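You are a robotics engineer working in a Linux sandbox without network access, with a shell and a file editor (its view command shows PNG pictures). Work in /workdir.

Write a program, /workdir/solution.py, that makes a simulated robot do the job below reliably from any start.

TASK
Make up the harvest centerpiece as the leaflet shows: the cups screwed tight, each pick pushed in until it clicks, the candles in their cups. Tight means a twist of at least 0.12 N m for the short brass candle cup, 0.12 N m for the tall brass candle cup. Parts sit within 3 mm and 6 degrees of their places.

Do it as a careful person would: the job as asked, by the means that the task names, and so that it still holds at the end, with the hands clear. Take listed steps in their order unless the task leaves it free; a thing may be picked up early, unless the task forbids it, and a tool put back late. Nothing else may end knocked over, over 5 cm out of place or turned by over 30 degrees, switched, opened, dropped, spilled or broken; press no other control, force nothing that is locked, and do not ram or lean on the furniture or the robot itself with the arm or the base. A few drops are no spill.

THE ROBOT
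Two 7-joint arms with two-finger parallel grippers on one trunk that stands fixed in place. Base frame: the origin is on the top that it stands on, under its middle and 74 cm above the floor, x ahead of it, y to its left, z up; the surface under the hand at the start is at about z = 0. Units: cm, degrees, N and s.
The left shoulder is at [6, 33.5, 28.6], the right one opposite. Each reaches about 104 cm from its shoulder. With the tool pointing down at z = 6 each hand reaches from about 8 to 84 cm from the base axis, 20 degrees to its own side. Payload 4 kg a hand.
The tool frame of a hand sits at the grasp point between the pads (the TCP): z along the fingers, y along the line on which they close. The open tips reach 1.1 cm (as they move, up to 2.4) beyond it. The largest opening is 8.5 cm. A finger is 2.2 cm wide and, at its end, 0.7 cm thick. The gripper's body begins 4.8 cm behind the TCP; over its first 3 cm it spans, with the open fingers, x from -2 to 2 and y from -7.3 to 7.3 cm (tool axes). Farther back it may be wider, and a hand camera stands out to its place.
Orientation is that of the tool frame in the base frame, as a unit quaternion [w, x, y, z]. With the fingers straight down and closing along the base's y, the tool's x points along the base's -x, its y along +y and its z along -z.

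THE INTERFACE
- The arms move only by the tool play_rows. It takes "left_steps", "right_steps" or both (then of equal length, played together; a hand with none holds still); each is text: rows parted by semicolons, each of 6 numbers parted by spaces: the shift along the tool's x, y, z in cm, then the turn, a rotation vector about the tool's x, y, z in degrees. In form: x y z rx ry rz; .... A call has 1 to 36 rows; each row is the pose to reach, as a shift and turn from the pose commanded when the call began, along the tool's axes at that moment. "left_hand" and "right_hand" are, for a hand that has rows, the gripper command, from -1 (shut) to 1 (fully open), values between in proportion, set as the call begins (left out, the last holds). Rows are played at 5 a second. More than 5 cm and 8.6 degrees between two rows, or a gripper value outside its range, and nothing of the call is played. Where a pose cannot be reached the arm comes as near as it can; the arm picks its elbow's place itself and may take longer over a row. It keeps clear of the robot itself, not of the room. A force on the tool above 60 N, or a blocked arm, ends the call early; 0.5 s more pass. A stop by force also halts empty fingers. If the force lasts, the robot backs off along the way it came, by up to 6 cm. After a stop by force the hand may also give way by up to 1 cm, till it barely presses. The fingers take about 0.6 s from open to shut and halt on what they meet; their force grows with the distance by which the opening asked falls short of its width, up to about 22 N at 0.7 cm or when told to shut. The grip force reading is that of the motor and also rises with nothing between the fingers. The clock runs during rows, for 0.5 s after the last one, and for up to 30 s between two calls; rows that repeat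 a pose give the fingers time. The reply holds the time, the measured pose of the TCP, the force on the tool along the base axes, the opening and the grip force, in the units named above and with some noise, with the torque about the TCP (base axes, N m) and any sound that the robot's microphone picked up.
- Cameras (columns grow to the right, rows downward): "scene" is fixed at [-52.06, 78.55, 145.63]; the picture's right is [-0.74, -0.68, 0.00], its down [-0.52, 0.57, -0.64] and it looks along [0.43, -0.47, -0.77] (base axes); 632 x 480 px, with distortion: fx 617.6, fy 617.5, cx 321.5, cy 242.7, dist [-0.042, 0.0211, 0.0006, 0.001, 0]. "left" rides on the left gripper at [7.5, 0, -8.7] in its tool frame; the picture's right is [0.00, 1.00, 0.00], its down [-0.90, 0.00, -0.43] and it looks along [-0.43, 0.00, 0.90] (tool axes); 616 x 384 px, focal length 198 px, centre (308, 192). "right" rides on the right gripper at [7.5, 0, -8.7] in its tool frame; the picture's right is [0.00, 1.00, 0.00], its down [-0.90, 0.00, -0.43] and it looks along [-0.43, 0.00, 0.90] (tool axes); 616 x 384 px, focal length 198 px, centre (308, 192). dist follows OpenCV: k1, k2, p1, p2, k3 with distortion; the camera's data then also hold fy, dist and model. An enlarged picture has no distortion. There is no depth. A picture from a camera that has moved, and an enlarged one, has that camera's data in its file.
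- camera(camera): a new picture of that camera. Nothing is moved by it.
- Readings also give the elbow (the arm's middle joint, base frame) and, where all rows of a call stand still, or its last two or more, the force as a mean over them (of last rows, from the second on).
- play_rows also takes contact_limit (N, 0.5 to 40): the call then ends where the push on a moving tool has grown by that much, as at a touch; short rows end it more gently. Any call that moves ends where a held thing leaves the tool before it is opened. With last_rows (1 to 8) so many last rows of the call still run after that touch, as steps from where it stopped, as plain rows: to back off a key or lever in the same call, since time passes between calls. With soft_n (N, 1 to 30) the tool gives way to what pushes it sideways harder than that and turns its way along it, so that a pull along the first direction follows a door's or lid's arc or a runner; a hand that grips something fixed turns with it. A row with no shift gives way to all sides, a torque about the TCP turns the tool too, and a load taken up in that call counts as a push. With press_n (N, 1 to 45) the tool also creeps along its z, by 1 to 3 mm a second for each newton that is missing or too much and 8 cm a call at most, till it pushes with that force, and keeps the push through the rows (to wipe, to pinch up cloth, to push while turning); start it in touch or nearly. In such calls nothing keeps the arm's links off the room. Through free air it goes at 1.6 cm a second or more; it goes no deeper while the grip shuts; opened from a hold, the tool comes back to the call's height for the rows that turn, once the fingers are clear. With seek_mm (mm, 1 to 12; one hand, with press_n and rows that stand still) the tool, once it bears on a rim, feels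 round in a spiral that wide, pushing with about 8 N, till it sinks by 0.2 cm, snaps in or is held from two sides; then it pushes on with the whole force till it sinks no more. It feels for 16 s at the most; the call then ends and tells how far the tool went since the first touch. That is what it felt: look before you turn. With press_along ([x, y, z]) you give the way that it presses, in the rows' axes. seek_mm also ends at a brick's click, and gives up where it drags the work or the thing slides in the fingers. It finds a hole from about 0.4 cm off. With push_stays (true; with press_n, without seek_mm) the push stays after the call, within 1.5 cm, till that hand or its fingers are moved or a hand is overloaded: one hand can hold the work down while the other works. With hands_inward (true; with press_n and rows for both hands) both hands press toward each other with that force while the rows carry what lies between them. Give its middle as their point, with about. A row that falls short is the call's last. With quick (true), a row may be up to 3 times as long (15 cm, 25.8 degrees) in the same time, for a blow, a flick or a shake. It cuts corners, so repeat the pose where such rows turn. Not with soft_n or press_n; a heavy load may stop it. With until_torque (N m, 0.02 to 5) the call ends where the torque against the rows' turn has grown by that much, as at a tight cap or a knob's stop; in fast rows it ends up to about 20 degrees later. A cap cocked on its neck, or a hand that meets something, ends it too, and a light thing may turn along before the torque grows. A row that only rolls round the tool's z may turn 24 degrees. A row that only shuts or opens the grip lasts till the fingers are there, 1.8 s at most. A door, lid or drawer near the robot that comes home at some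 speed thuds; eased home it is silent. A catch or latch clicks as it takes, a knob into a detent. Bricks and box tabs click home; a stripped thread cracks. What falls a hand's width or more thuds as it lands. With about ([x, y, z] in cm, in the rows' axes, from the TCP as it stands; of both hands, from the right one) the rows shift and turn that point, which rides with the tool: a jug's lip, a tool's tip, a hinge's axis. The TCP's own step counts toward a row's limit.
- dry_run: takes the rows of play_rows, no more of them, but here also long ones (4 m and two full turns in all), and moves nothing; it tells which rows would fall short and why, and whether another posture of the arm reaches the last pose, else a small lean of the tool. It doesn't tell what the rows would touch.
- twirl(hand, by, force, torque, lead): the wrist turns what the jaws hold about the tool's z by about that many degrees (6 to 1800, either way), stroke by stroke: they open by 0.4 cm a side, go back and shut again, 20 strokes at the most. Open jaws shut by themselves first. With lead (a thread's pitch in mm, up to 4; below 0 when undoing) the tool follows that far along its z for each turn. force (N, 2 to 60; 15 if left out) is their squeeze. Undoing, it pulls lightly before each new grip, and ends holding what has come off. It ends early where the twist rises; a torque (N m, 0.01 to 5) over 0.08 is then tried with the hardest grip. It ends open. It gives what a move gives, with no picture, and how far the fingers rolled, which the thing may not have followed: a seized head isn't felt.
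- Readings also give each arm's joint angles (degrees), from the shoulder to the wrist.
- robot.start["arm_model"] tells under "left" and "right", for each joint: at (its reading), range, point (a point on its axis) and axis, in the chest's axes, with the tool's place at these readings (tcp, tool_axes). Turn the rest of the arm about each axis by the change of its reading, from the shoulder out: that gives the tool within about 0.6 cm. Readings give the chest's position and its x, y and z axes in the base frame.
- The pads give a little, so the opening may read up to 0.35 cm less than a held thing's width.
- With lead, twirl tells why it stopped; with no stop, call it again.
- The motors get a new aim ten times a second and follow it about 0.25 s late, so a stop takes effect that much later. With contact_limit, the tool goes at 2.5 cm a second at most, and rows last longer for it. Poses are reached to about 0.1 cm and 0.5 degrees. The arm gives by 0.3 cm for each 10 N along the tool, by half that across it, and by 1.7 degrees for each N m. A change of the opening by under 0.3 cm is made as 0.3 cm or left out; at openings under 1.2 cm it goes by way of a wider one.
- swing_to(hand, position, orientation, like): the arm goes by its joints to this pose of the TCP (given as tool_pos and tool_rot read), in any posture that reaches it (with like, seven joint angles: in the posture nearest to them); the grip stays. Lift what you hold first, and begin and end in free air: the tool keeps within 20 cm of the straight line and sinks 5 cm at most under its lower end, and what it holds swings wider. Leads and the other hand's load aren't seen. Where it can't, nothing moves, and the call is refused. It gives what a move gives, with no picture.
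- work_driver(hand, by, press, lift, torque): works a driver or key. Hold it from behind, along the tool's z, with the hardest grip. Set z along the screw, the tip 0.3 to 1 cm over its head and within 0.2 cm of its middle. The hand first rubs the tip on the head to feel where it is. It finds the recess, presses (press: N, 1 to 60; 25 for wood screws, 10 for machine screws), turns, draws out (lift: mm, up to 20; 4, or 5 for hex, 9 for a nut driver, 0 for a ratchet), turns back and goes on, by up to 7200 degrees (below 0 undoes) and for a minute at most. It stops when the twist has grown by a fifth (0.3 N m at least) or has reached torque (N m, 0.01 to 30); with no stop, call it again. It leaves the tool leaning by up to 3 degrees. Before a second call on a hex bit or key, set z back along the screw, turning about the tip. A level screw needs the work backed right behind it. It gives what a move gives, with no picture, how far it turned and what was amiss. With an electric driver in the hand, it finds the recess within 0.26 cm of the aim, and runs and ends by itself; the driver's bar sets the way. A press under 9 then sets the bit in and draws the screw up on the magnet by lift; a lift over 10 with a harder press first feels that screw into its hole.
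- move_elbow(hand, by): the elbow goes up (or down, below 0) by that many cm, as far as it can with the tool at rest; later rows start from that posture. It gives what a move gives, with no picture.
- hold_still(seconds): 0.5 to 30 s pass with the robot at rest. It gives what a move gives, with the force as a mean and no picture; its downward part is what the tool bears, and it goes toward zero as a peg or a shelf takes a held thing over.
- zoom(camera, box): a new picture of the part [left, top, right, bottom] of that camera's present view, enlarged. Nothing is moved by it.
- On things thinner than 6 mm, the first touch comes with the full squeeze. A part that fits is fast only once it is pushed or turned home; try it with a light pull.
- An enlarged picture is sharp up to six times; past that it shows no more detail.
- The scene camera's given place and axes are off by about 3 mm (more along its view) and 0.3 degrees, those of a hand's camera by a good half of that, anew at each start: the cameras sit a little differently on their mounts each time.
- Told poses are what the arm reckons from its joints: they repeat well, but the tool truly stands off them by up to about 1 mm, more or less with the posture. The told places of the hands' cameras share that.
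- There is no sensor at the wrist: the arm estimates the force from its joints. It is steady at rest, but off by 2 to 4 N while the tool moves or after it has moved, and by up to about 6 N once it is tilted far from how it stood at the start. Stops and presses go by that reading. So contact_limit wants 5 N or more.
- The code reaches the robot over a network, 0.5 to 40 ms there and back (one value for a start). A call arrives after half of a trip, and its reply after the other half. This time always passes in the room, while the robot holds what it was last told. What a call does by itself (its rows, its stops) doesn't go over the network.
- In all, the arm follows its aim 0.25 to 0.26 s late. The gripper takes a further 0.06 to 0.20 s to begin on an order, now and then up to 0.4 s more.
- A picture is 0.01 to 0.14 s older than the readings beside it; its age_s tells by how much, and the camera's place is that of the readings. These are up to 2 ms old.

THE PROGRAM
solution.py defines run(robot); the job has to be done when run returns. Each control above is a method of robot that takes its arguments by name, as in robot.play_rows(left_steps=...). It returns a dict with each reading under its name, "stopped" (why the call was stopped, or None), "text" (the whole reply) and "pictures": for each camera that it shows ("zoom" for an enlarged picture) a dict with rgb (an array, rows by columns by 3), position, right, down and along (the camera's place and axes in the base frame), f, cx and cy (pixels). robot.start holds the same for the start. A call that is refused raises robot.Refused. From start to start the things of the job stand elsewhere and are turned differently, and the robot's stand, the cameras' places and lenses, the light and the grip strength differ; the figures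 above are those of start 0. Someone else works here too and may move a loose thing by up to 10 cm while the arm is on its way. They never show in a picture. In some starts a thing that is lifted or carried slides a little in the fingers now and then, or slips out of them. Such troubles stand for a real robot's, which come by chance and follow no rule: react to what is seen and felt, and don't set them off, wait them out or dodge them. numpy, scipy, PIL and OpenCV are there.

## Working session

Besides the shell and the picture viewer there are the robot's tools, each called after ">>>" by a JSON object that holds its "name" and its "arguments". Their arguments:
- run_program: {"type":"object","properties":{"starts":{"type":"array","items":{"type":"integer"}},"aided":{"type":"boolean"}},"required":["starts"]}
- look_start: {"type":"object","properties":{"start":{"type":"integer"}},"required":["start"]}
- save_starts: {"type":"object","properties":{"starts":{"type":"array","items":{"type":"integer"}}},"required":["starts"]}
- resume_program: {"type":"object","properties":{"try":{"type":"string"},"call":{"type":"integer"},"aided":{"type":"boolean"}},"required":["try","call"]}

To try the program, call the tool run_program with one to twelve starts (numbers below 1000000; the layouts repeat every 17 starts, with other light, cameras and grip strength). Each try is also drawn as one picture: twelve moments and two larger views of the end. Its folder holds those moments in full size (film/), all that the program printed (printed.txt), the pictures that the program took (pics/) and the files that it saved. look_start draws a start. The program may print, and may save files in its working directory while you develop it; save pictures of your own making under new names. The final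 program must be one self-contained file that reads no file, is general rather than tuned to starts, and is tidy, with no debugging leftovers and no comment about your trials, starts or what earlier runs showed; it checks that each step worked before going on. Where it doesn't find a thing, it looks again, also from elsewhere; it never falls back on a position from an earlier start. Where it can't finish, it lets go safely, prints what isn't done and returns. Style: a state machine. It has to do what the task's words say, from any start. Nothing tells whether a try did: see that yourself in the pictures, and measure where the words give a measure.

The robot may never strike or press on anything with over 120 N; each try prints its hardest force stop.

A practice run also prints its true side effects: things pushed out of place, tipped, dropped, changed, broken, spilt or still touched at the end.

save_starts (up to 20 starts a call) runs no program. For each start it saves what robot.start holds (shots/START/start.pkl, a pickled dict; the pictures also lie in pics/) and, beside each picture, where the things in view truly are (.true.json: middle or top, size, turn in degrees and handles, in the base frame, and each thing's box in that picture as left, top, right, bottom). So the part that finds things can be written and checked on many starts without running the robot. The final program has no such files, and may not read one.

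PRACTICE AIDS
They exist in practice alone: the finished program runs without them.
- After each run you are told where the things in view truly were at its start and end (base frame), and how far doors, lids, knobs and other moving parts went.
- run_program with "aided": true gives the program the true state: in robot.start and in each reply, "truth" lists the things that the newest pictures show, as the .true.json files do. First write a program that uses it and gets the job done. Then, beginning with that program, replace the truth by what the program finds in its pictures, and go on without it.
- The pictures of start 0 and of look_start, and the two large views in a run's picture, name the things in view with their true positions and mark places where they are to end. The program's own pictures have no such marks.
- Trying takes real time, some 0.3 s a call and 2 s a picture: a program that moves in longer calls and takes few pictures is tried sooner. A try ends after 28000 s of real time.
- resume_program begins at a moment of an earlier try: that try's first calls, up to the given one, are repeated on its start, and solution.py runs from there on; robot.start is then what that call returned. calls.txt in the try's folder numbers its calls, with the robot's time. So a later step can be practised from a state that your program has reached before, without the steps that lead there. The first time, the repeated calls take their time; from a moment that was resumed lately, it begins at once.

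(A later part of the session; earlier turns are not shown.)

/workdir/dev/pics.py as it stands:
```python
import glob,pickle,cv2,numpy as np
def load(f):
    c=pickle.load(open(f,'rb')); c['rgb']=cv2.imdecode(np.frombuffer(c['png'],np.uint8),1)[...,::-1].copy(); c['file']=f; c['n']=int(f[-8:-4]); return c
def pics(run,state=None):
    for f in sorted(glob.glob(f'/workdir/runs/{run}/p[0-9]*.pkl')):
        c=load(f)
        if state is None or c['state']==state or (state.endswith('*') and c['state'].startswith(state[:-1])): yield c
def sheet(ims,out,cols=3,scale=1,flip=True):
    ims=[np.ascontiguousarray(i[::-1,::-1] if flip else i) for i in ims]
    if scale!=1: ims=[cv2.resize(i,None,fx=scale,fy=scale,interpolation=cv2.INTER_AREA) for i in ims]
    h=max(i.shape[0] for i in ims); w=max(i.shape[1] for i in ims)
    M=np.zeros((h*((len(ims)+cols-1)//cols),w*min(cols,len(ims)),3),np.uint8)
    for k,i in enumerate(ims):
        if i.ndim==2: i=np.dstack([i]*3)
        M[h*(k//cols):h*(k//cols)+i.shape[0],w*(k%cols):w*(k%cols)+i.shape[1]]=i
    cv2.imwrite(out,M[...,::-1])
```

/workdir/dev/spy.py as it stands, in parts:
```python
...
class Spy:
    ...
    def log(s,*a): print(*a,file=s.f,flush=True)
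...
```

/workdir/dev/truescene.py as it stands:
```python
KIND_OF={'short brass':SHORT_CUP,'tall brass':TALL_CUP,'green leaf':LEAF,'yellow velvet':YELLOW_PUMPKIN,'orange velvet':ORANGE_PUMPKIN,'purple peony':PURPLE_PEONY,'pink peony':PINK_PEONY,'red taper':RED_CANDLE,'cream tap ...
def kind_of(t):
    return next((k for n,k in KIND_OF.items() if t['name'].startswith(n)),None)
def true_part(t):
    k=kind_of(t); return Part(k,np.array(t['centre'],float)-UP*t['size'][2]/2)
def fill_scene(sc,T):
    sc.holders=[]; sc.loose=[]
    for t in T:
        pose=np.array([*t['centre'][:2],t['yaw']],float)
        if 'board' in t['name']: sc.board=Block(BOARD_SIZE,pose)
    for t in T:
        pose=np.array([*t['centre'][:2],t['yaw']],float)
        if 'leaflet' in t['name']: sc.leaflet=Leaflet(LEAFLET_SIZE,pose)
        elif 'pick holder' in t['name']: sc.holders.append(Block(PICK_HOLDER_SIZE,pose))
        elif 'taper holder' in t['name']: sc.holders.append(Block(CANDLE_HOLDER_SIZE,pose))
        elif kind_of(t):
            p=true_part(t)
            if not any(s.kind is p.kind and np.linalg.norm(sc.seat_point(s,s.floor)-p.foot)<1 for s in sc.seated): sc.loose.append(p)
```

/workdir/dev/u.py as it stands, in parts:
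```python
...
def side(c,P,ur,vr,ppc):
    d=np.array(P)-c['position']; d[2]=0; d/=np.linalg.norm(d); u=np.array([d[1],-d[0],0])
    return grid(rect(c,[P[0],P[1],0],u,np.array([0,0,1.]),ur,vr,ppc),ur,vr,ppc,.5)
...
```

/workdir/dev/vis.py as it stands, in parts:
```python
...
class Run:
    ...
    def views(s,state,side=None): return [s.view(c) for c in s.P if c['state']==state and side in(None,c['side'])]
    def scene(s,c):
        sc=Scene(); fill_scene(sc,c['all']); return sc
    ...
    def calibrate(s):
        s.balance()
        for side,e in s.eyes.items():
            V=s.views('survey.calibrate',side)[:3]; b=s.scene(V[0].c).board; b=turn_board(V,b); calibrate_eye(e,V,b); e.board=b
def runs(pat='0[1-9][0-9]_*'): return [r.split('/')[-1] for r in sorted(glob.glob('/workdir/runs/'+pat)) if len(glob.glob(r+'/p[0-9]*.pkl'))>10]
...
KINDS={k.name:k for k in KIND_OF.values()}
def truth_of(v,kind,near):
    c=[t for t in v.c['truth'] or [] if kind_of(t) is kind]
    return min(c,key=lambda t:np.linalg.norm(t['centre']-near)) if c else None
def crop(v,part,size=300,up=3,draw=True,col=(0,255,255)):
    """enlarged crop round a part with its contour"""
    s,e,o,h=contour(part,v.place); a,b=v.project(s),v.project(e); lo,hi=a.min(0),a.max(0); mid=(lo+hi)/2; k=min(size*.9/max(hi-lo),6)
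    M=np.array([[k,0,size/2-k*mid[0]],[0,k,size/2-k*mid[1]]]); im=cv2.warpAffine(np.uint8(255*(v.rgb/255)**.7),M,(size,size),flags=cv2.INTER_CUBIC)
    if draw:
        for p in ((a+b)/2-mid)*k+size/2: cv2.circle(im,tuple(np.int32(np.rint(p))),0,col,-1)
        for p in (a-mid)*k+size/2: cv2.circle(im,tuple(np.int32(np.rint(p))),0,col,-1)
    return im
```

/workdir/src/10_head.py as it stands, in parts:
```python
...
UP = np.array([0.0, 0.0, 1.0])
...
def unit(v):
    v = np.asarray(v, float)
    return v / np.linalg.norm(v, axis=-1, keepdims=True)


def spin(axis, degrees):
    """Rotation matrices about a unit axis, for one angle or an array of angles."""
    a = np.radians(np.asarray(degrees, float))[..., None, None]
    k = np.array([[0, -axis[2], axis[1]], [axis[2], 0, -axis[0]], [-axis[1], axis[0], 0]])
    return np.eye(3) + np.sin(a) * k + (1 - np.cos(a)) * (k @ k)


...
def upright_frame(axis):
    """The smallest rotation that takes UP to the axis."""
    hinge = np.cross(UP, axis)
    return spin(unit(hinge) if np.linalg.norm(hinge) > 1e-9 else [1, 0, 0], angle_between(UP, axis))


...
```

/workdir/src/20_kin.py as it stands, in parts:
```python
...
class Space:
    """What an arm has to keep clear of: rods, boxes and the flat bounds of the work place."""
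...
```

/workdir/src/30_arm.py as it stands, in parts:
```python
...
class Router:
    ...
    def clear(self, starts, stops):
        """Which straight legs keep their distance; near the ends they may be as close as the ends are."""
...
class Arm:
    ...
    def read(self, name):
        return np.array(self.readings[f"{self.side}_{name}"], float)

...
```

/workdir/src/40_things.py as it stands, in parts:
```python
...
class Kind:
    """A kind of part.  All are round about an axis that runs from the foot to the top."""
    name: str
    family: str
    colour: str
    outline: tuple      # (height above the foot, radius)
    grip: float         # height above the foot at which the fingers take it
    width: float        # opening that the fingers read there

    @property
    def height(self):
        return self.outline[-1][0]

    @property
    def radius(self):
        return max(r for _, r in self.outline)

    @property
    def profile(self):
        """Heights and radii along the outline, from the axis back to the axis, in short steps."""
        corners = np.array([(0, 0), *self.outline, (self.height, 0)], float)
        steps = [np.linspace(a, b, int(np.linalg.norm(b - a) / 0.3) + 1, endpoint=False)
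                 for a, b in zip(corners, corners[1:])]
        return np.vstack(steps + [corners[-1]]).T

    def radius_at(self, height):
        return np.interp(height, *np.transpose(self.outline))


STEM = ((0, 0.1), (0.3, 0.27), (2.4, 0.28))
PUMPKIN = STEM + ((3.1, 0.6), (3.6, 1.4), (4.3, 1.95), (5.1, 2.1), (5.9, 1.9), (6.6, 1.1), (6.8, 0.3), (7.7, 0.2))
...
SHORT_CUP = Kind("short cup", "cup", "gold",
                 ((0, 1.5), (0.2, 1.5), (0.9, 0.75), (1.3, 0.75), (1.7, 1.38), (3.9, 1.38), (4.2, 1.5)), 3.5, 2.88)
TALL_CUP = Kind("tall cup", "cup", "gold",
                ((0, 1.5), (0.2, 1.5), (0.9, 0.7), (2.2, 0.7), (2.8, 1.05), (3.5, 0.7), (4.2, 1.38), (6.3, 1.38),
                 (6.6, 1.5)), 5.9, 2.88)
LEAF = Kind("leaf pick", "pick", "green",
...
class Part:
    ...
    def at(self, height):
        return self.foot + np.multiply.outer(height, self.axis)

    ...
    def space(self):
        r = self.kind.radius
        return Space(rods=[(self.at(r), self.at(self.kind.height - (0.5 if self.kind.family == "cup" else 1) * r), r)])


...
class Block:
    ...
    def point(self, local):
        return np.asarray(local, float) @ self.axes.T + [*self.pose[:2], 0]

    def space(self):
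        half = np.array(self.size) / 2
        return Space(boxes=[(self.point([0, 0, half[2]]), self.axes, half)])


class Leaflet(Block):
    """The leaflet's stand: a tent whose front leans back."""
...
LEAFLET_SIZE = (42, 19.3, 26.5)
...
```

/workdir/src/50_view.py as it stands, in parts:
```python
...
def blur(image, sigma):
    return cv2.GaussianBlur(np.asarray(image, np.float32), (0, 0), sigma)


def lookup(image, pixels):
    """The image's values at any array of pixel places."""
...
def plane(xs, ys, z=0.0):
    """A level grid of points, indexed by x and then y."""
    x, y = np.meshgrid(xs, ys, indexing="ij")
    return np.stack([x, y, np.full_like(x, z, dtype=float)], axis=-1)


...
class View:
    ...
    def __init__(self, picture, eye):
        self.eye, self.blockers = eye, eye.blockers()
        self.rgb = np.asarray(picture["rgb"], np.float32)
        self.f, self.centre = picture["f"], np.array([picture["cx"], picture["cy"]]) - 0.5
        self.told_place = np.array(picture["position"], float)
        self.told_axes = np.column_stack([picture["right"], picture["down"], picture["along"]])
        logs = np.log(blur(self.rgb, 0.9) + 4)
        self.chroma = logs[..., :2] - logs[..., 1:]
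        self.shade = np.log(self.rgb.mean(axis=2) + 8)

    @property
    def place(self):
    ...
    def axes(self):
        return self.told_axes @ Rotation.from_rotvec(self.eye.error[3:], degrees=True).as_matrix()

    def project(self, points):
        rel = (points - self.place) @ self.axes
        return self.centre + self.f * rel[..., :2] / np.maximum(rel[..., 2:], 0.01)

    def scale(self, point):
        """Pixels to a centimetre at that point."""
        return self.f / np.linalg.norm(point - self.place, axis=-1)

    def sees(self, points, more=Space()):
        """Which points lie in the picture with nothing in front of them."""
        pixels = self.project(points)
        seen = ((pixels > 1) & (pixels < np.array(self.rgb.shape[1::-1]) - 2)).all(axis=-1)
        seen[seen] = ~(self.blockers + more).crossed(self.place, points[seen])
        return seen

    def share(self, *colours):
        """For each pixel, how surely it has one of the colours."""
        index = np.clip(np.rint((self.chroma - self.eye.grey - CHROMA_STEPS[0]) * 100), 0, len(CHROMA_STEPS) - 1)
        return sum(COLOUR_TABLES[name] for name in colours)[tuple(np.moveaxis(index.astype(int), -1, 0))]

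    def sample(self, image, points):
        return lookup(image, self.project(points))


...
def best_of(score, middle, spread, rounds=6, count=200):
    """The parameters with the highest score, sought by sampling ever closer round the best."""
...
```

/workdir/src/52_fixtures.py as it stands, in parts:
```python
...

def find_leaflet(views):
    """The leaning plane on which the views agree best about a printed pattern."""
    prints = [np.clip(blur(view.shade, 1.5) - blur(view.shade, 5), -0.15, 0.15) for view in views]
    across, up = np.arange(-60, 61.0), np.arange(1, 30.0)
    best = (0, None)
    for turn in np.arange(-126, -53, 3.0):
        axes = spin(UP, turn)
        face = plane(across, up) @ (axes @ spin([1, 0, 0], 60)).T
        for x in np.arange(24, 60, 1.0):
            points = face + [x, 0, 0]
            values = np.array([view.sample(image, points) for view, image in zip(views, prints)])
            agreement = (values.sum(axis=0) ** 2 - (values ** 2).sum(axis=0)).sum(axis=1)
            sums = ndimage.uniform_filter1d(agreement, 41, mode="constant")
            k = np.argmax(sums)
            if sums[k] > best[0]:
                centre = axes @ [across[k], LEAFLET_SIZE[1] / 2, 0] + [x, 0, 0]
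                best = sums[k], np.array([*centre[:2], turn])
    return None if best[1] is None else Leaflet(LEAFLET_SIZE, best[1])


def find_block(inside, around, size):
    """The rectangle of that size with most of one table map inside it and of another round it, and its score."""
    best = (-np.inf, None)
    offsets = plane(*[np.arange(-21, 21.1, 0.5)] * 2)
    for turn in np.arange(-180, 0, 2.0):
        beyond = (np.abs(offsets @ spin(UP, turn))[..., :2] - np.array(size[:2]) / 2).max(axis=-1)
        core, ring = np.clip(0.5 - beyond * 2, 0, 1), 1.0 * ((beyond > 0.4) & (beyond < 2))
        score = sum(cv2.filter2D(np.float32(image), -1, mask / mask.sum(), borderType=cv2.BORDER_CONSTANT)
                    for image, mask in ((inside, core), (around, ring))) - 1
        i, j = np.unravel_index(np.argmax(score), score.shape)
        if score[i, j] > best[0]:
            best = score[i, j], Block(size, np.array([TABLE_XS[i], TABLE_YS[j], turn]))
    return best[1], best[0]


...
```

View /workdir/dev/a.png

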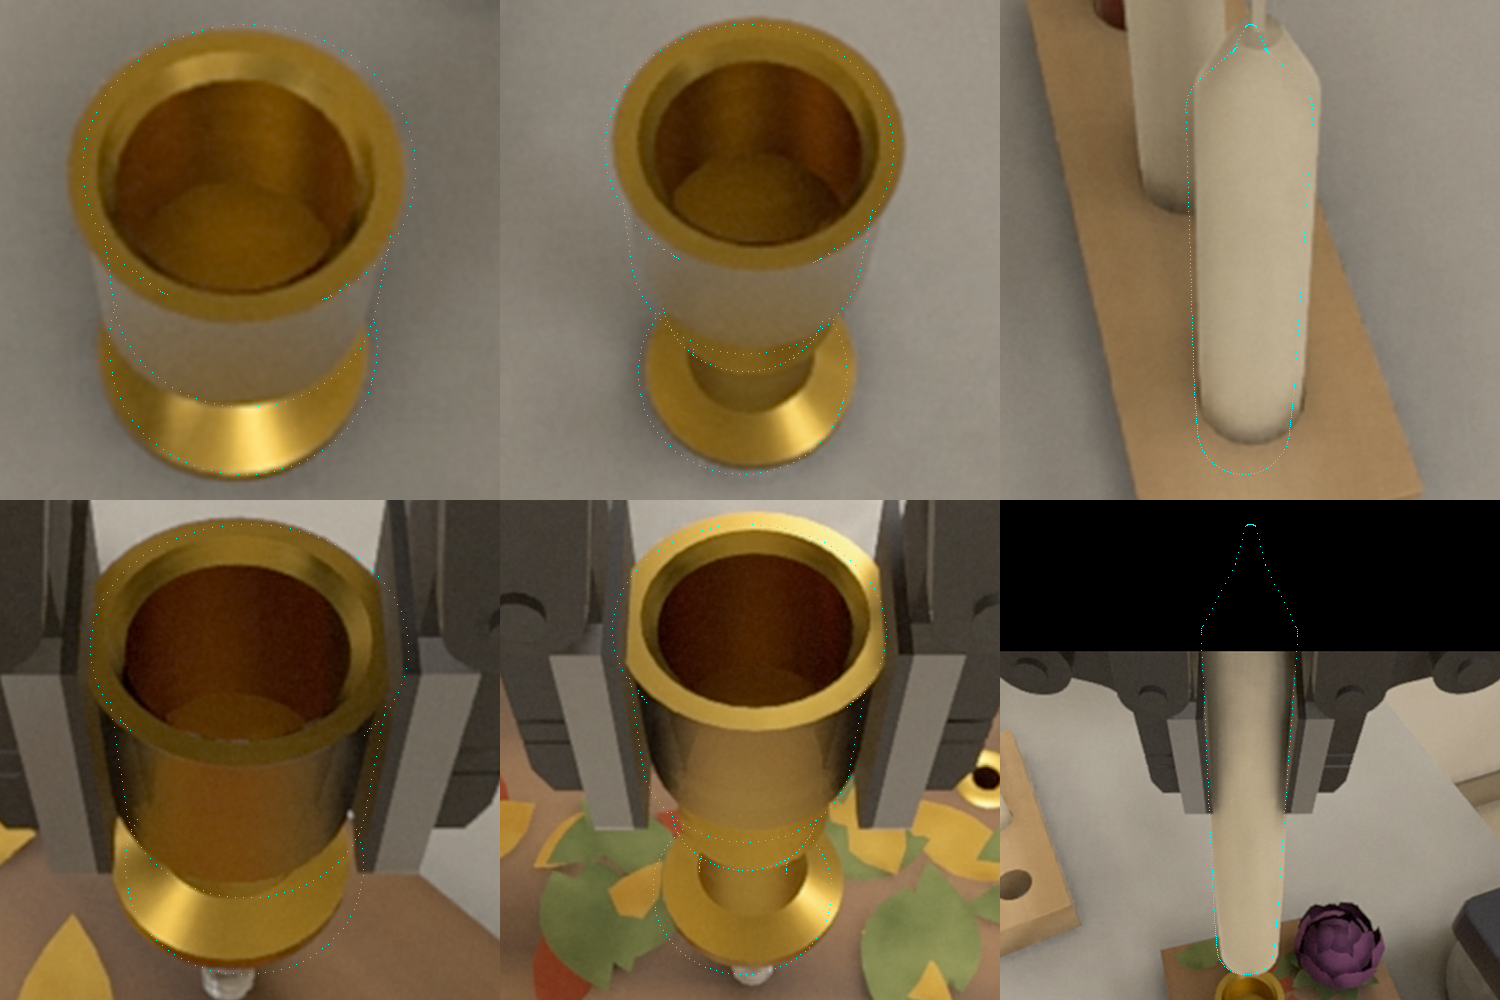

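```bash
cd /workdir && cat > src/51_edges.py <<'E'


# ---------------------------------------------------------------- fitting outlines to pictures

def contour(part, camera):
    """The short stretches of a part's outline as seen from a point: starts, ends and outward directions."""
    heights, radii = part.kind.profile
    frame = upright_frame(part.axis)
    eye = (camera - part.foot) @ frame
    ring = spin(UP, np.degrees(np.arctan2(eye[1], eye[0])) + np.linspace(0, 360, 41))[:, :, 0]
    mesh = radii[:, None, None] * ring + heights[:, None, None] * UP
    normals = unit(np.cross(mesh[:-1, 1:] - mesh[1:, :-1], mesh[1:, 1:] - mesh[:-1, :-1]))
    facing = ((eye - mesh[:-1, :-1]) * normals).sum(axis=-1) > 0
    rising, level = facing[:, 1:] != facing[:, :-1], facing[1:] != facing[:-1]
    stretches = [(mesh[:-1, 1:-1][rising], mesh[1:, 1:-1][rising], (normals[:, 1:] + normals[:, :-1])[rising]),
                 (mesh[1:-1, :-1][level], mesh[1:-1, 1:][level], (normals[1:] + normals[:-1])[level])]
    stretches += [(r * ring[:-1] + h * UP, r * ring[1:] + h * UP, ring[1:]) for h, r in part.kind.rings]
    starts, ends, outward = (np.concatenate(a) for a in zip(*stretches))
    rays = (starts + ends) / 2 + np.geomspace(0.3, 8, 20)[:, None, None] * unit(eye - starts)
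    solid = np.interp(rays[..., 2], *np.transpose(part.kind.outline), left=0, right=0)
    shown = (np.linalg.norm(rays[..., :2], axis=-1) > solid - 0.03).all(axis=0)
    return part.foot + starts[shown] @ frame.T, part.foot + ends[shown] @ frame.T, outward[shown] @ frame.T


class Edges:
    """Places at which a view ought to show an edge with one of the colours on its inner side."""

    def __init__(self, view, stretches, colours, hiding, roughness=0.0):
        starts, ends, outward = stretches
        way = view.project(ends) - view.project(starts)
        seen = view.sees((starts + ends) / 2, hiding) & (np.linalg.norm(way, axis=1) > 1e-3)
        self.view, self.colours, self.roughness = view, colours, roughness
        self.points, way, outward = (starts + ends)[seen] / 2, way[seen], outward[seen]
        self.lengths = np.linalg.norm(way, axis=1) / view.scale(self.points)
        across = unit(way[:, ::-1] * [1, -1])
        sense = ((view.project(self.points + 0.01 * outward) - view.project(self.points)) * across).sum(axis=1)
        self.across = across * np.sign(sense)[:, None]

    def evidence(self, points, width):
        """The contrast, and the step in the colours' share, across each edge if it lay at these points."""
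        sigma = max(0.8, max(width, self.roughness) * self.view.scale(self.points.mean(axis=0)))
        image, pixels = self.view.softened(self.colours, sigma), self.view.project(points)
        inner, outer = (lookup(image, pixels + side * sigma * self.across) for side in (-1.3, 1.3))
        step = inner - outer
        return np.sqrt(np.linalg.norm(step[..., :3], axis=-1) / ((inner + outer)[..., 1] + 40)), step[..., 3]


def part_edges(views, part, hiding):
    found = []
    for view in views:
        stretches = contour(part, view.place)
        heights = ((stretches[0] + stretches[1]) / 2 - part.foot) @ part.axis
        for low, high, colours, roughness in part.kind.zones:
            zone = (heights >= low) & (heights < high)
            found.append(Edges(view, [a[zone] for a in stretches], colours, hiding, roughness))
    return [edges for edges in found if len(edges.points)]


def settle(edges, pivot, axes, spread, width, stiffness=0.3):
    """The shift and turn about a pivot, along the given axes, that lay the edges best on their pictures."""
    free = np.flatnonzero(spread)
    basis = (np.kron(np.eye(2), axes) * spread)[:, free].T

    def score(amounts):
        motions = amounts @ basis
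        turns = Rotation.from_rotvec(-motions[:, 3:], degrees=True).as_matrix()
        total = -stiffness * np.log1p(amounts ** 2).sum(axis=1)
        for e in edges:
            total += sum(e.evidence((e.points - pivot) @ turns + pivot + motions[:, None, :3], width)) @ e.lengths
        return total

    motion = best_of(score, np.zeros(len(free)), np.ones(len(free)), rounds=3 + len(free), count=50 * len(free))[0] @ basis
    return motion[:3], Rotation.from_rotvec(motion[3:], degrees=True).as_matrix()


def match(edges, width):
    """The mean contrast and colour step along the edges, and their length in all."""
    length = sum(e.lengths.sum() for e in edges)
    sums = sum(np.array(e.evidence(e.points, width)) @ e.lengths for e in edges) + np.zeros(2)
    return *(sums / max(length, 1)), length


def fit_part(views, part, hiding, spread, widths, axes=np.eye(3), pivot=None):
    """The part where its outline fits the views best, sought from coarse to fine."""
    pivot = part.at(part.kind.grip) if pivot is None else pivot
    for width in widths:
        shift, turn = settle(part_edges(views, part, hiding), pivot, axes, spread, width)
        part = Part(part.kind, pivot + shift + turn @ (part.foot - pivot), turn @ part.axis)
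        pivot, spread = pivot + shift, np.multiply(spread, 0.35)
    return part
E
python3 - <<'E'
p='/workdir/src/40_things.py'; s=open(p).read()
s=s.replace('''    def radius_at(self, height):
''','''    @property
    def rings(self):
        """Circles that show as edges although they are not on the outline."""
        return ((self.height - BORE[0], BORE[1]),) if self.family == "cup" else ()

    @property
    def zones(self):
        """From which height to which the outline has which colours, and how far it strays from the true one."""
        if self.family == "pick":
            return (-1, 2.8, ("green",), 0), (3.6, 99, (self.colour,), 0.12)
        return (-1, 99, (self.colour,), 0),

    def radius_at(self, height):
''')
s=s.replace("STEM = ((0","BORE = (0.15, 1.1)\nSTEM = ((0")
s=s.replace("(3.9, 1.38), (4.2, 1.5))","(3.9, 1.38), (4.05, 1.5), (4.2, 1.5))").replace("(6.3, 1.38),\n                 (6.6, 1.5))","(6.3, 1.38),\n                 (6.45, 1.5), (6.6, 1.5))")
open(p,'w').write(s)
p='/workdir/src/50_view.py'; s=open(p).read()
s=s.replace('''        self.shade = np.log(self.rgb.mean(axis=2) + 8)
''','''        self.shade = np.log(self.rgb.mean(axis=2) + 8)
        self.softened_images = {}
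''')
s=s.replace('''    def sample(self''','''    def softened(self, colours, sigma):
        """The picture, with the colours' share as a fourth channel, blurred by about sigma pixels."""
        step = round(3 * np.log2(sigma))
        if (colours, step) not in self.softened_images:
            self.softened_images[colours, step] = blur(np.dstack([self.rgb, self.share(*colours)]), 2 ** (step / 3))
        return self.softened_images[colours, step]

    def sample(self''')
open(p,'w').write(s)
p='/workdir/dev/vis.py'; s=open(p).read()
s=s.replace("s,e,o,h=contour","s,e,o=contour")
open(p,'w').write(s)
E
cat > dev/data.py <<'E'
"""samples(kinds,states) -> (run, view, true part, hiding) with calibrated eyes"""
exec(open('/workdir/dev/vis.py').read())
import os
def get_run(name):
    R=Run(name); f=f'/workdir/runs/{name}/cal.pkl'
    if not os.path.exists(f):
        R.calibrate(); pickle.dump({k:(e.error,e.grey) for k,e in R.eyes.items()},open(f,'wb'))
    for k,(err,g) in pickle.load(open(f,'rb')).items(): R.eyes[k].error,R.eyes[k].grey=err,g
    return R
def hiding_of(R,c,part):
    sc=R.scene(c); others=[p for p in sc.loose if np.linalg.norm(p.at(p.kind.height/2)-part.at(part.kind.height/2))>1.2]
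    sp=Space()
    for t in others+[b for b in sc.holders]: sp=sp+t.space()
    return sp
def samples(kinds,states,names=None):
    for name in names or runs('01[56]*'):
        R=get_run(name)
        for c in R.P:
            if c['state'] in states and c['f']>300 and (kinds is None or c['kind'] in kinds):
                v=R.view(c); k=KINDS[c['kind']]; t=truth_of(v,k,v.tool[0])
                if t is None or t['tilt']>3: continue
                p=true_part(t); yield R,v,p,hiding_of(R,c,p)
E
cat > /tmp/t5.py <<'E'
exec(open('/workdir/dev/data.py').read())
ims=[]; seen=set()
for R,v,p,h in samples(sys.argv[1].split(','),('approach','grasp','aim'),['016_start20']):
    key=(v.c['state'],p.kind.name,v.tool[0][2]>9)
    if key in seen: continue
    seen.add(key); t0=time.time(); q=fit_part([v],p,h,[.3,.3,0,0,0,0],(.1,.03)); print(key,(q.foot-p.foot).round(2),np.round(match(part_edges([v],q,h),.1),2),'%.2fs'%(time.time()-t0))
    ims.append(crop(v,q,400))
sheet(ims,'/workdir/dev/a.png',4)
E
python3 /tmp/t5.py 'leaf pick,orange pumpkin,pink peony'
```

```text
('approach', 'leaf pick', np.True_) [-0.26  0.07  0.  ] [ 0.6   0.45 14.37] 0.09s
('grasp', 'leaf pick', np.False_) [-0.23 -0.06  0.  ] [ 0.56  0.38 10.41] 0.07s
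('grasp', 'leaf pick', np.True_) [-0.2  -0.05  0.  ] [ 0.56  0.34 14.23] 0.07s
('aim', 'leaf pick', np.True_) [-0.06  0.09  0.  ] [ 0.51  0.22 13.67] 0.07s
('approach', 'orange pumpkin', np.True_) [ 0.06  0.06 -0.  ] [ 0.58  0.52 14.44] 0.05s
('grasp', 'orange pumpkin', np.False_) [ 0.02 -0.03 -0.  ] [ 0.54  0.43 10.95] 0.09s
('grasp', 'orange pumpkin', np.True_) [ 0.07 -0.06  0.  ] [ 0.59  0.34 15.02] 0.07s
('aim', 'orange pumpkin', np.True_) [ 0.1  -0.04  0.  ] [ 0.57  0.36 15.65] 0.09s
('approach', 'pink peony', np.True_) [0.   0.26 0.  ] [ 0.7   0.39 12.23] 0.07s
('grasp', 'pink peony', np.False_) [-0.17 -0.48  0.  ] [0.52 0.19 8.45] 0.11s
('grasp', 'pink peony', np.True_) [-0.02  0.21  0.  ] [ 0.63  0.18 12.11] 0.09s
('aim', 'pink peony', np.True_) [ 0.32 -0.09  0.  ] [ 0.51  0.18 12.02] 0.09s
```

View /workdir/dev/a.png

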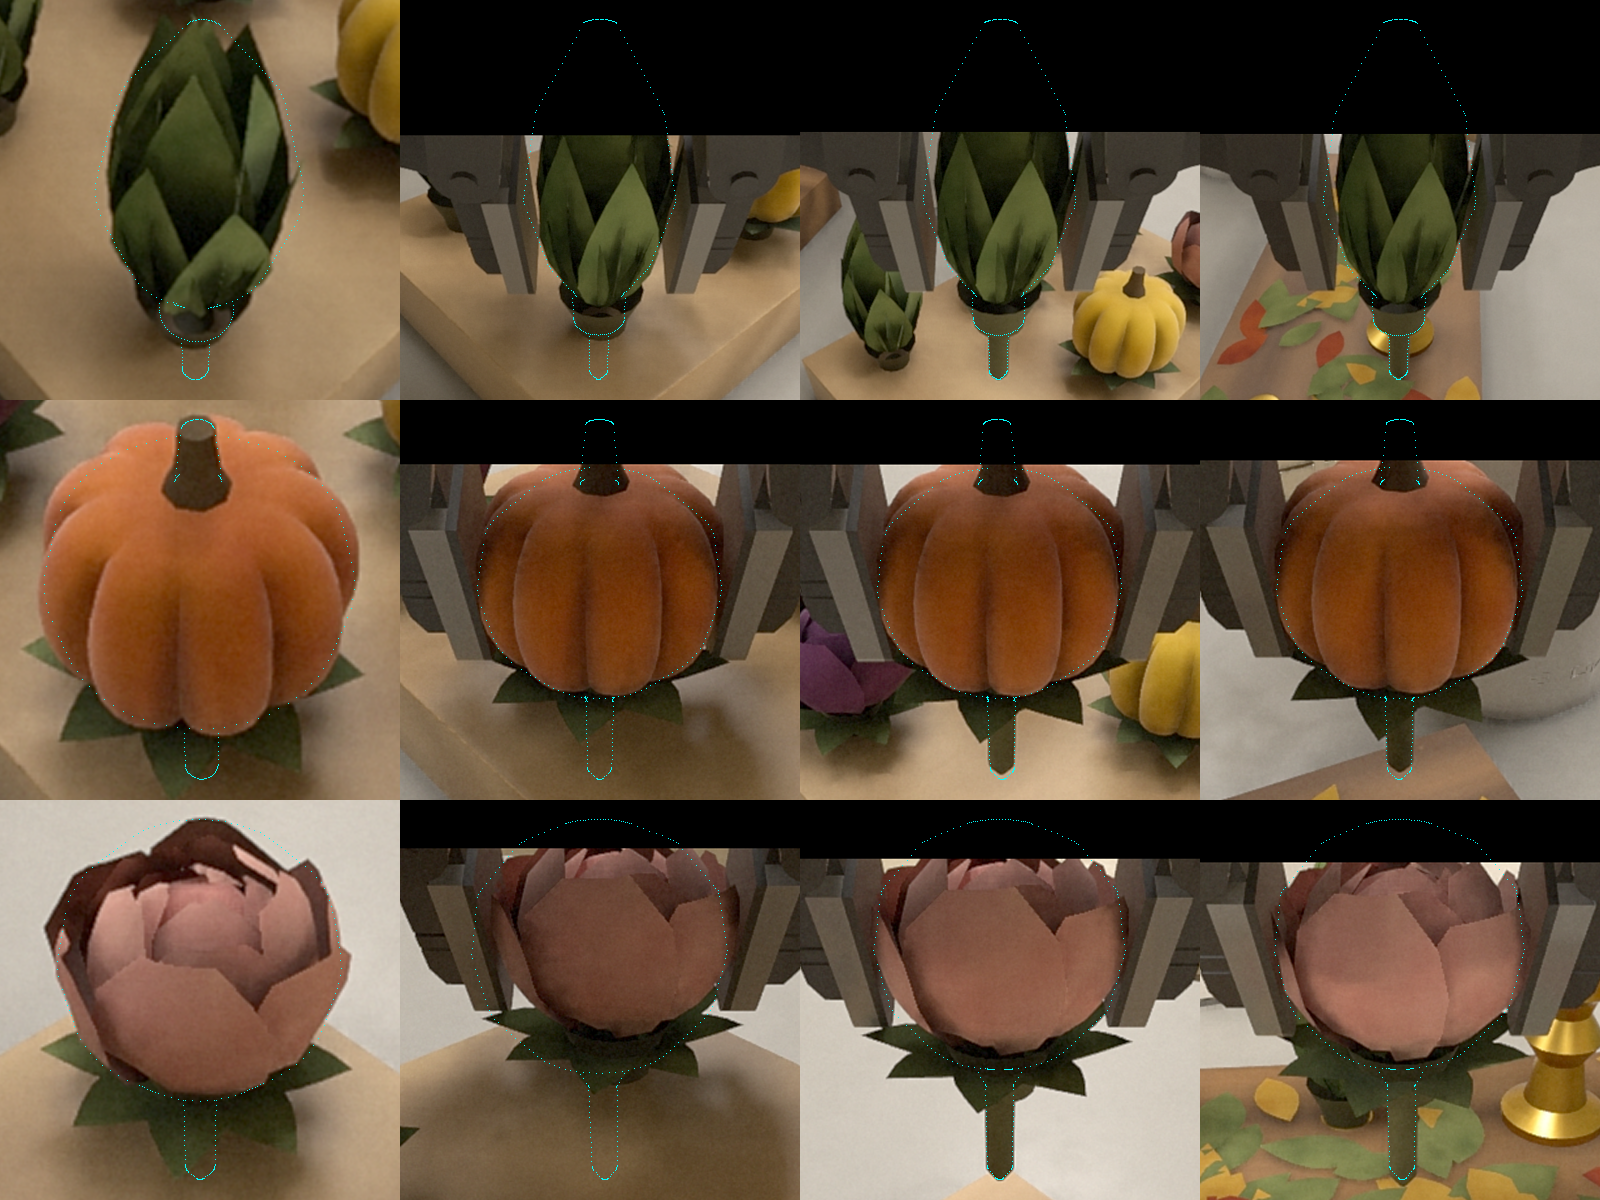

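```bash
cd /workdir && cat > dev/refine.py <<'E'
exec(open('/workdir/dev/data.py').read())
import dataclasses
names=sys.argv[1].split(','); out=np.array(eval(sys.argv[2]),float); fixed=eval(sys.argv[3]); width=float(sys.argv[4])
S=[]
for k,(R,v,p,h) in enumerate(samples(names,('approach','grasp','aim'))):
    if v.c['state']=='grasp' and p.foot[2]<1: continue
    S.append((v,p,h)); del v.shade
    if len(S)>60: S.pop(np.random.randint(len(S)))
print(len(S),'samples')
def with_outline(p,o): return Part(dataclasses.replace(p.kind,outline=tuple(map(tuple,o))),p.foot,p.axis)
def total(o):
    if (np.diff(o[:,0])<.02).any() or o[:,1].min()<.03: return -1
    t=0
    for v,p,h in S:
        E=part_edges([v],with_outline(p,o),h)
        t+=sum(sum(match([e],width)[:2])*(1 if e.roughness else .6) for e in E)
    return t/len(S)
for step in (.12,.06,.03,.015)[(0 if width>.04 else 1):]:
    if step<.1:
        for i,(v,p,h) in enumerate(S):
            q=with_outline(p,out); sh,_=settle(part_edges([v],q,h),q.foot,np.eye(3),[.08,.08,.03,0,0,0],width,1.0); 
            if not hasattr(v,'p0'): v.p0=p.foot.copy()
            p.foot=v.p0+np.clip(p.foot+sh-v.p0,-.15,.15)
        bias=np.mean([v.tool[1].T@(p.foot-v.p0) for v,p,h in S],axis=0); print(' bias',bias.round(3))
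        for v,p,h in S: p.foot=p.foot-v.tool[1]@bias
    best=total(out)
    for it in range(3):
        moved=0
        for i in range(len(out)):
            for j in (1,0):
                if (i,j) in fixed: continue
                for d in (step,-step):
                    o=out.copy(); o[i,j]+=d; t=total(o)
                    if t>best+3e-4: best,out=t,o; moved+=1; break
        if not moved: break
    print(step,round(best,3),out.round(2).tolist(),flush=True)
E
(python3 dev/refine.py 'orange pumpkin,yellow pumpkin' '((0,.05),(.35,.27),(2.4,.28),(3.1,.6),(3.7,1.4),(4.3,1.95),(5.1,2.1),(6,2),(6.6,1.4),(6.8,.35),(7.7,.22))' '[(0,0),(2,0),(3,0),(3,1),(10,0),(9,0),(9,1),(10,1),(6,0)]' .05 > /tmp/r1.txt;
python3 dev/refine.py 'leaf pick' '((0,.05),(.35,.27),(2.4,.28),(2.45,.62),(3.3,.7),(3.7,.9),(4.6,1.3),(6.2,1.6),(8,1.3),(9.6,.5))' '[(0,0),(2,0),(9,0),(7,0)]' .05 > /tmp/r3.txt) &
python3 dev/refine.py 'pink peony,purple peony' '((0,.05),(.35,.27),(2.4,.28),(3.1,.6),(3.9,1.4),(4.6,1.9),(5.4,2.15),(6.4,2.05),(7,1.6),(7.2,.6))' '[(0,0),(2,0),(3,0),(3,1),(9,0),(9,1),(6,0)]' .05 > /tmp/r2.txt
python3 dev/refine.py 'red candle,cream candle' '((0,.9),(.2,1.0),(2.5,1.05),(12.9,.88),(14.2,.3),(14.25,.08),(14.8,.08))' '[(0,0),(2,0),(6,0),(6,1),(5,1)]' .035 > /tmp/r4.txt; wait; tail -n 9 /tmp/r[1-4].txt
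```

```text
Shell command timed out.
Tool interaction exceeded 880.0 seconds.
```

```bash

```

```text
(no output)
```

```bash
cd /workdir; pkill -f refine.py; tail -n 9 /tmp/r[1-4].txt; free -m; nproc
```

```text
==> /tmp/r1.txt <==

==> /tmp/r2.txt <==
               total        used        free      shared  buff/cache   available
Mem:            3984         300        3770          13          75        3684
Swap:              0           0           0
2
```

```bash
cd /workdir && python3 - <<'E'
p='dev/data.py'; s=open(p).read()
s=s.replace("yield R,v,p,hiding_of(R,c,p)\n","yield R,v,p,hiding_of(R,c,p)\n        R.P=None\n")
open(p,'w').write(s)
p='dev/refine.py'; s=open(p).read()
s=s.replace("S.append((v,p,h)); del v.shade","S.append((v,p,h)); del v.shade; v.c=None").replace(">60",">40").replace("print(len(S),'samples')","print(len(S),'samples',flush=True); cv2.setNumThreads(1)")
open(p,'w').write(s)
E
cat > /tmp/ref.sh <<'E'
cd /workdir; export OMP_NUM_THREADS=1 OPENBLAS_NUM_THREADS=1
(timeout 500 python3 dev/refine.py 'orange pumpkin,yellow pumpkin' '((0,.05),(.35,.27),(2.4,.28),(3.1,.6),(3.7,1.4),(4.3,1.95),(5.1,2.1),(6,2),(6.6,1.4),(6.8,.35),(7.7,.22))' '[(0,0),(2,0),(3,0),(3,1),(10,0),(9,0),(9,1),(10,1),(6,0)]' .05 > /tmp/r1.txt 2>&1;
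timeout 500 python3 dev/refine.py 'leaf pick' '((0,.05),(.35,.27),(2.4,.28),(2.45,.62),(3.3,.7),(3.7,.9),(4.6,1.3),(6.2,1.6),(8,1.3),(9.6,.5))' '[(0,0),(2,0),(9,0),(7,0)]' .05 > /tmp/r3.txt 2>&1) &
timeout 500 python3 dev/refine.py 'pink peony,purple peony' '((0,.05),(.35,.27),(2.4,.28),(3.1,.6),(3.9,1.4),(4.6,1.9),(5.4,2.15),(6.4,2.05),(7,1.6),(7.2,.6))' '[(0,0),(2,0),(3,0),(3,1),(9,0),(9,1),(6,0)]' .05 > /tmp/r2.txt 2>&1
timeout 500 python3 dev/refine.py 'red candle,cream candle' '((0,.9),(.2,1.0),(2.5,1.05),(12.9,.88),(14.2,.3),(14.25,.08),(14.8,.08))' '[(0,0),(2,0),(6,0),(6,1),(5,1)]' .035 > /tmp/r4.txt 2>&1; wait
E
nohup bash /tmp/ref.sh > /dev/null 2>&1 &
sleep 100; free -m; tail -n 9 /tmp/r[1-4].txt
```

```text
               total        used        free      shared  buff/cache   available
Mem:            3984        1505        2064          13         638        2479
Swap:              0           0           0
==> /tmp/r1.txt <==
40 samples
0.12 1.346 [[0.0, 0.05], [0.35, 0.27], [2.4, 0.28], [3.1, 0.6], [3.7, 1.52], [4.18, 2.07], [5.1, 2.22], [5.88, 2.12], [6.6, 1.52], [6.8, 0.35], [7.7, 0.22]]
 bias [-0.004 -0.015  0.003]
0.06 1.411 [[0.0, 0.05], [0.35, 0.27], [2.4, 0.34], [3.1, 0.6], [3.7, 1.58], [4.18, 2.01], [5.1, 2.22], [5.88, 2.12], [6.66, 1.4], [6.8, 0.35], [7.7, 0.22]]

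==> /tmp/r2.txt <==
40 samples
0.12 1.311 [[0.0, 0.05], [0.35, 0.27], [2.4, 0.28], [3.1, 0.6], [4.02, 1.28], [4.48, 1.9], [5.4, 2.27], [6.28, 1.93], [6.76, 1.24], [7.2, 0.6]]
 bias [-0.007 -0.012  0.004]
0.06 1.382 [[0.0, 0.05], [0.35, 0.27], [2.4, 0.28], [3.1, 0.6], [4.02, 1.22], [4.42, 1.78], [5.4, 2.27], [6.28, 1.93], [6.76, 1.24], [7.2, 0.6]]
```

```bash
cd /workdir && python3 - <<'E'
p='src/52_fixtures.py'; s=open(p).read()
a=s.index('def find_leaflet'); b=s.index('def find_block')
s=s[:a]+'''def find_leaflet(views):
    """The leaning plane on which the views agree best about a printed pattern."""
    prints = [np.clip(blur(view.shade, 1.5) - blur(view.shade, 5), -0.15, 0.15) for view in views]
    face = plane(np.arange(-22, 22.1), np.arange(0.5, 30)) @ spin([1, 0, 0], 60).T - [0, LEAFLET_SIZE[1] / 2, 0]

    def agreement(pose):
        points = Leaflet(LEAFLET_SIZE, pose).point(face)
        values = np.array([view.sample(image, points) for view, image in zip(views, prints)])
        return (values.sum(axis=0) ** 2 - (values ** 2).sum(axis=0)).sum()

    for view, image in zip(views, prints):
        image *= view.clear()
    poses = [(x, y, turn) for x in np.arange(40, 62.0) for y in (-5, 10, 25) for turn in np.arange(-120, -59, 2.5)]
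    x, y, turn = max(poses, key=agreement)
    poses = [np.array([x + dx, y, turn + dt]) + [*spin(UP, turn + dt)[:2, 0] * along, 0]
             for dx in (-0.6, 0, 0.6) for dt in (-1.5, 0, 1.5) for along in np.arange(-25, 25.0)]
    return Leaflet(LEAFLET_SIZE, max(poses, key=agreement))


'''+s[b:]
open(p,'w').write(s)
p='src/50_view.py'; s=open(p).read()
s=s.replace('''    def share(self''','''    def clear(self):
        """1 for the pixels in which the robot does not show, else 0."""
        height, width = self.shade.shape
        rays = plane(np.arange(2, width, 4), np.arange(2, height, 4), self.f) - [*self.centre, 0]
        seen = self.sees(self.place + 50 * unit(rays) @ self.axes.T)
        return cv2.resize(np.float32(ndimage.binary_erosion(seen, iterations=2)).T, (width, height))

    def share(self''')
open(p,'w').write(s)
E
cat > /tmp/t1.py <<'E'
exec(open('/workdir/dev/data.py').read())
for name in runs('01[56]*'):
    R=get_run(name); V=R.views('survey')[:12 if name[2]=='6' else 8]; sc=R.scene(R.views('survey.calibrate')[0].c); t0=time.time()
    for e in R.eyes.values(): e.error=np.zeros(6)
    L=find_leaflet([v for v in V if v.f<250]); t1=time.time(); R.P=None
    print(name,'leaflet err',((L.pose-sc.leaflet.pose)@sc.leaflet.axes).round(1),sc.leaflet.pose,'%.1fs'%(t1-t0),flush=True)
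E
timeout 400 python3 /tmp/t1.py;  tail -n 3 /tmp/r[1-4].txt
```

```text
015_start1 leaflet err [ 3.   0.1 -0.5] [ 50.   13.9 -77. ] 1.8s
015_start10 leaflet err [-32.7  -7.9  24.5] [ 51.7  -5.5 -87. ] 2.2s
015_start13 leaflet err [ 2.  -0.7 -2. ] [ 48.4  22.3 -73. ] 1.9s
015_start5 leaflet err [-1.8 -0.6  1.5] [ 53.4  17.2 -90. ] 1.9s
016_start20 leaflet err [ 0.3 -0.  -1. ] [ 47.    2.2 -78. ] 2.6s
016_start21 leaflet err [ 0.8 -0.3 -1. ] [ 51.3   9.9 -79. ] 3.8s
016_start23 leaflet err [ 0.5 -0.2 -0.5] [ 50.8  11.5 -96. ] 2.8s
016_start24 leaflet err [ 1.4 -0.1  0. ] [  49.5   19.1 -105. ] 2.6s
016_start25 leaflet err [ 2.  -0.4  0. ] [ 52.8  10.  -86. ] 3.0s
016_start26 leaflet err [ 1.1 -0.3  0. ] [ 50.3  10.2 -75. ] 2.8s
==> /tmp/r1.txt <==
0.06 1.411 [[0.0, 0.05], [0.35, 0.27], [2.4, 0.34], [3.1, 0.6], [3.7, 1.58], [4.18, 2.01], [5.1, 2.22], [5.88, 2.12], [6.66, 1.4], [6.8, 0.35], [7.7, 0.22]]
 bias [ 0.003 -0.011 -0.001]
0.03 1.428 [[0.0, 0.05], [0.35, 0.27], [2.4, 0.31], [3.1, 0.6], [3.7, 1.55], [4.15, 2.01], [5.1, 2.19], [5.85, 2.15], [6.66, 1.43], [6.8, 0.35], [7.7, 0.22]]

==> /tmp/r2.txt <==
0.03 1.407 [[0.0, 0.05], [0.35, 0.27], [2.4, 0.28], [3.1, 0.6], [4.02, 1.22], [4.39, 1.78], [5.4, 2.24], [6.25, 1.93], [6.76, 1.21], [7.2, 0.6]]
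 bias [ 0.004 -0.008 -0.001]
0.015 1.418 [[0.0, 0.04], [0.35, 0.27], [2.4, 0.28], [3.1, 0.6], [4.02, 1.2], [4.39, 1.78], [5.4, 2.24], [6.25, 1.91], [6.76, 1.21], [7.2, 0.6]]

==> /tmp/r4.txt <==
40 samples
```

```bash
cd /workdir && sleep 120; tail -qn 1 /tmp/r[1-4].txt; cat > /tmp/ref.sh <<'E'
cd /workdir; export OMP_NUM_THREADS=1 OPENBLAS_NUM_THREADS=1
timeout 600 python3 dev/refine.py 'short cup' '((0,1.45),(.2,1.45),(.9,.75),(1.3,.75),(1.7,1.38),(3.9,1.38),(4.05,1.5),(4.2,1.5))' '[(0,0),(7,0),(2,0),(2,1),(3,0),(3,1),(5,0),(6,0)]' .03 > /tmp/r5.txt 2>&1 &
timeout 600 python3 dev/refine.py 'tall cup' '((0,1.45),(.2,1.45),(.9,.7),(2.2,.7),(2.9,1.05),(3.5,.7),(4.2,1.38),(6.3,1.38),(6.45,1.5),(6.6,1.5))' '[(0,0),(9,0),(5,0),(5,1),(7,0),(8,0)]' .03 > /tmp/r6.txt 2>&1; wait
E
while pgrep -f refine.py >/dev/null; do sleep 3; done; tail -qn 1 /tmp/r[34].txt; nohup bash /tmp/ref.sh >/dev/null 2>&1 &
```

```text
0.015 1.436 [[0.0, 0.05], [0.35, 0.27], [2.4, 0.31], [3.1, 0.6], [3.7, 1.55], [4.15, 2.01], [5.1, 2.19], [5.88, 2.13], [6.67, 1.42], [6.8, 0.35], [7.7, 0.22]]
0.015 1.418 [[0.0, 0.04], [0.35, 0.27], [2.4, 0.28], [3.1, 0.6], [4.02, 1.2], [4.39, 1.78], [5.4, 2.24], [6.25, 1.91], [6.76, 1.21], [7.2, 0.6]]
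0.03 1.554 [[0.0, 0.05], [0.44, 0.3], [2.4, 0.25], [2.48, 0.71], [3.24, 0.94], [3.97, 1.02], [4.36, 1.18], [6.2, 1.54], [8.0, 1.24], [9.6, 0.32]]
0.015 0.44 [[0.0, 0.92], [0.2, 1.0], [2.5, 1.07], [13.08, 0.88], [14.26, 0.51], [14.49, 0.08], [14.8, 0.08]]
0.015 1.564 [[0.0, 0.05], [0.44, 0.3], [2.4, 0.25], [2.48, 0.71], [3.24, 0.94], [3.97, 1.02], [4.37, 1.18], [6.2, 1.54], [8.0, 1.24], [9.6, 0.32]]
0.015 0.44 [[0.0, 0.92], [0.2, 1.0], [2.5, 1.07], [13.08, 0.88], [14.26, 0.51], [14.49, 0.08], [14.8, 0.08]]
```

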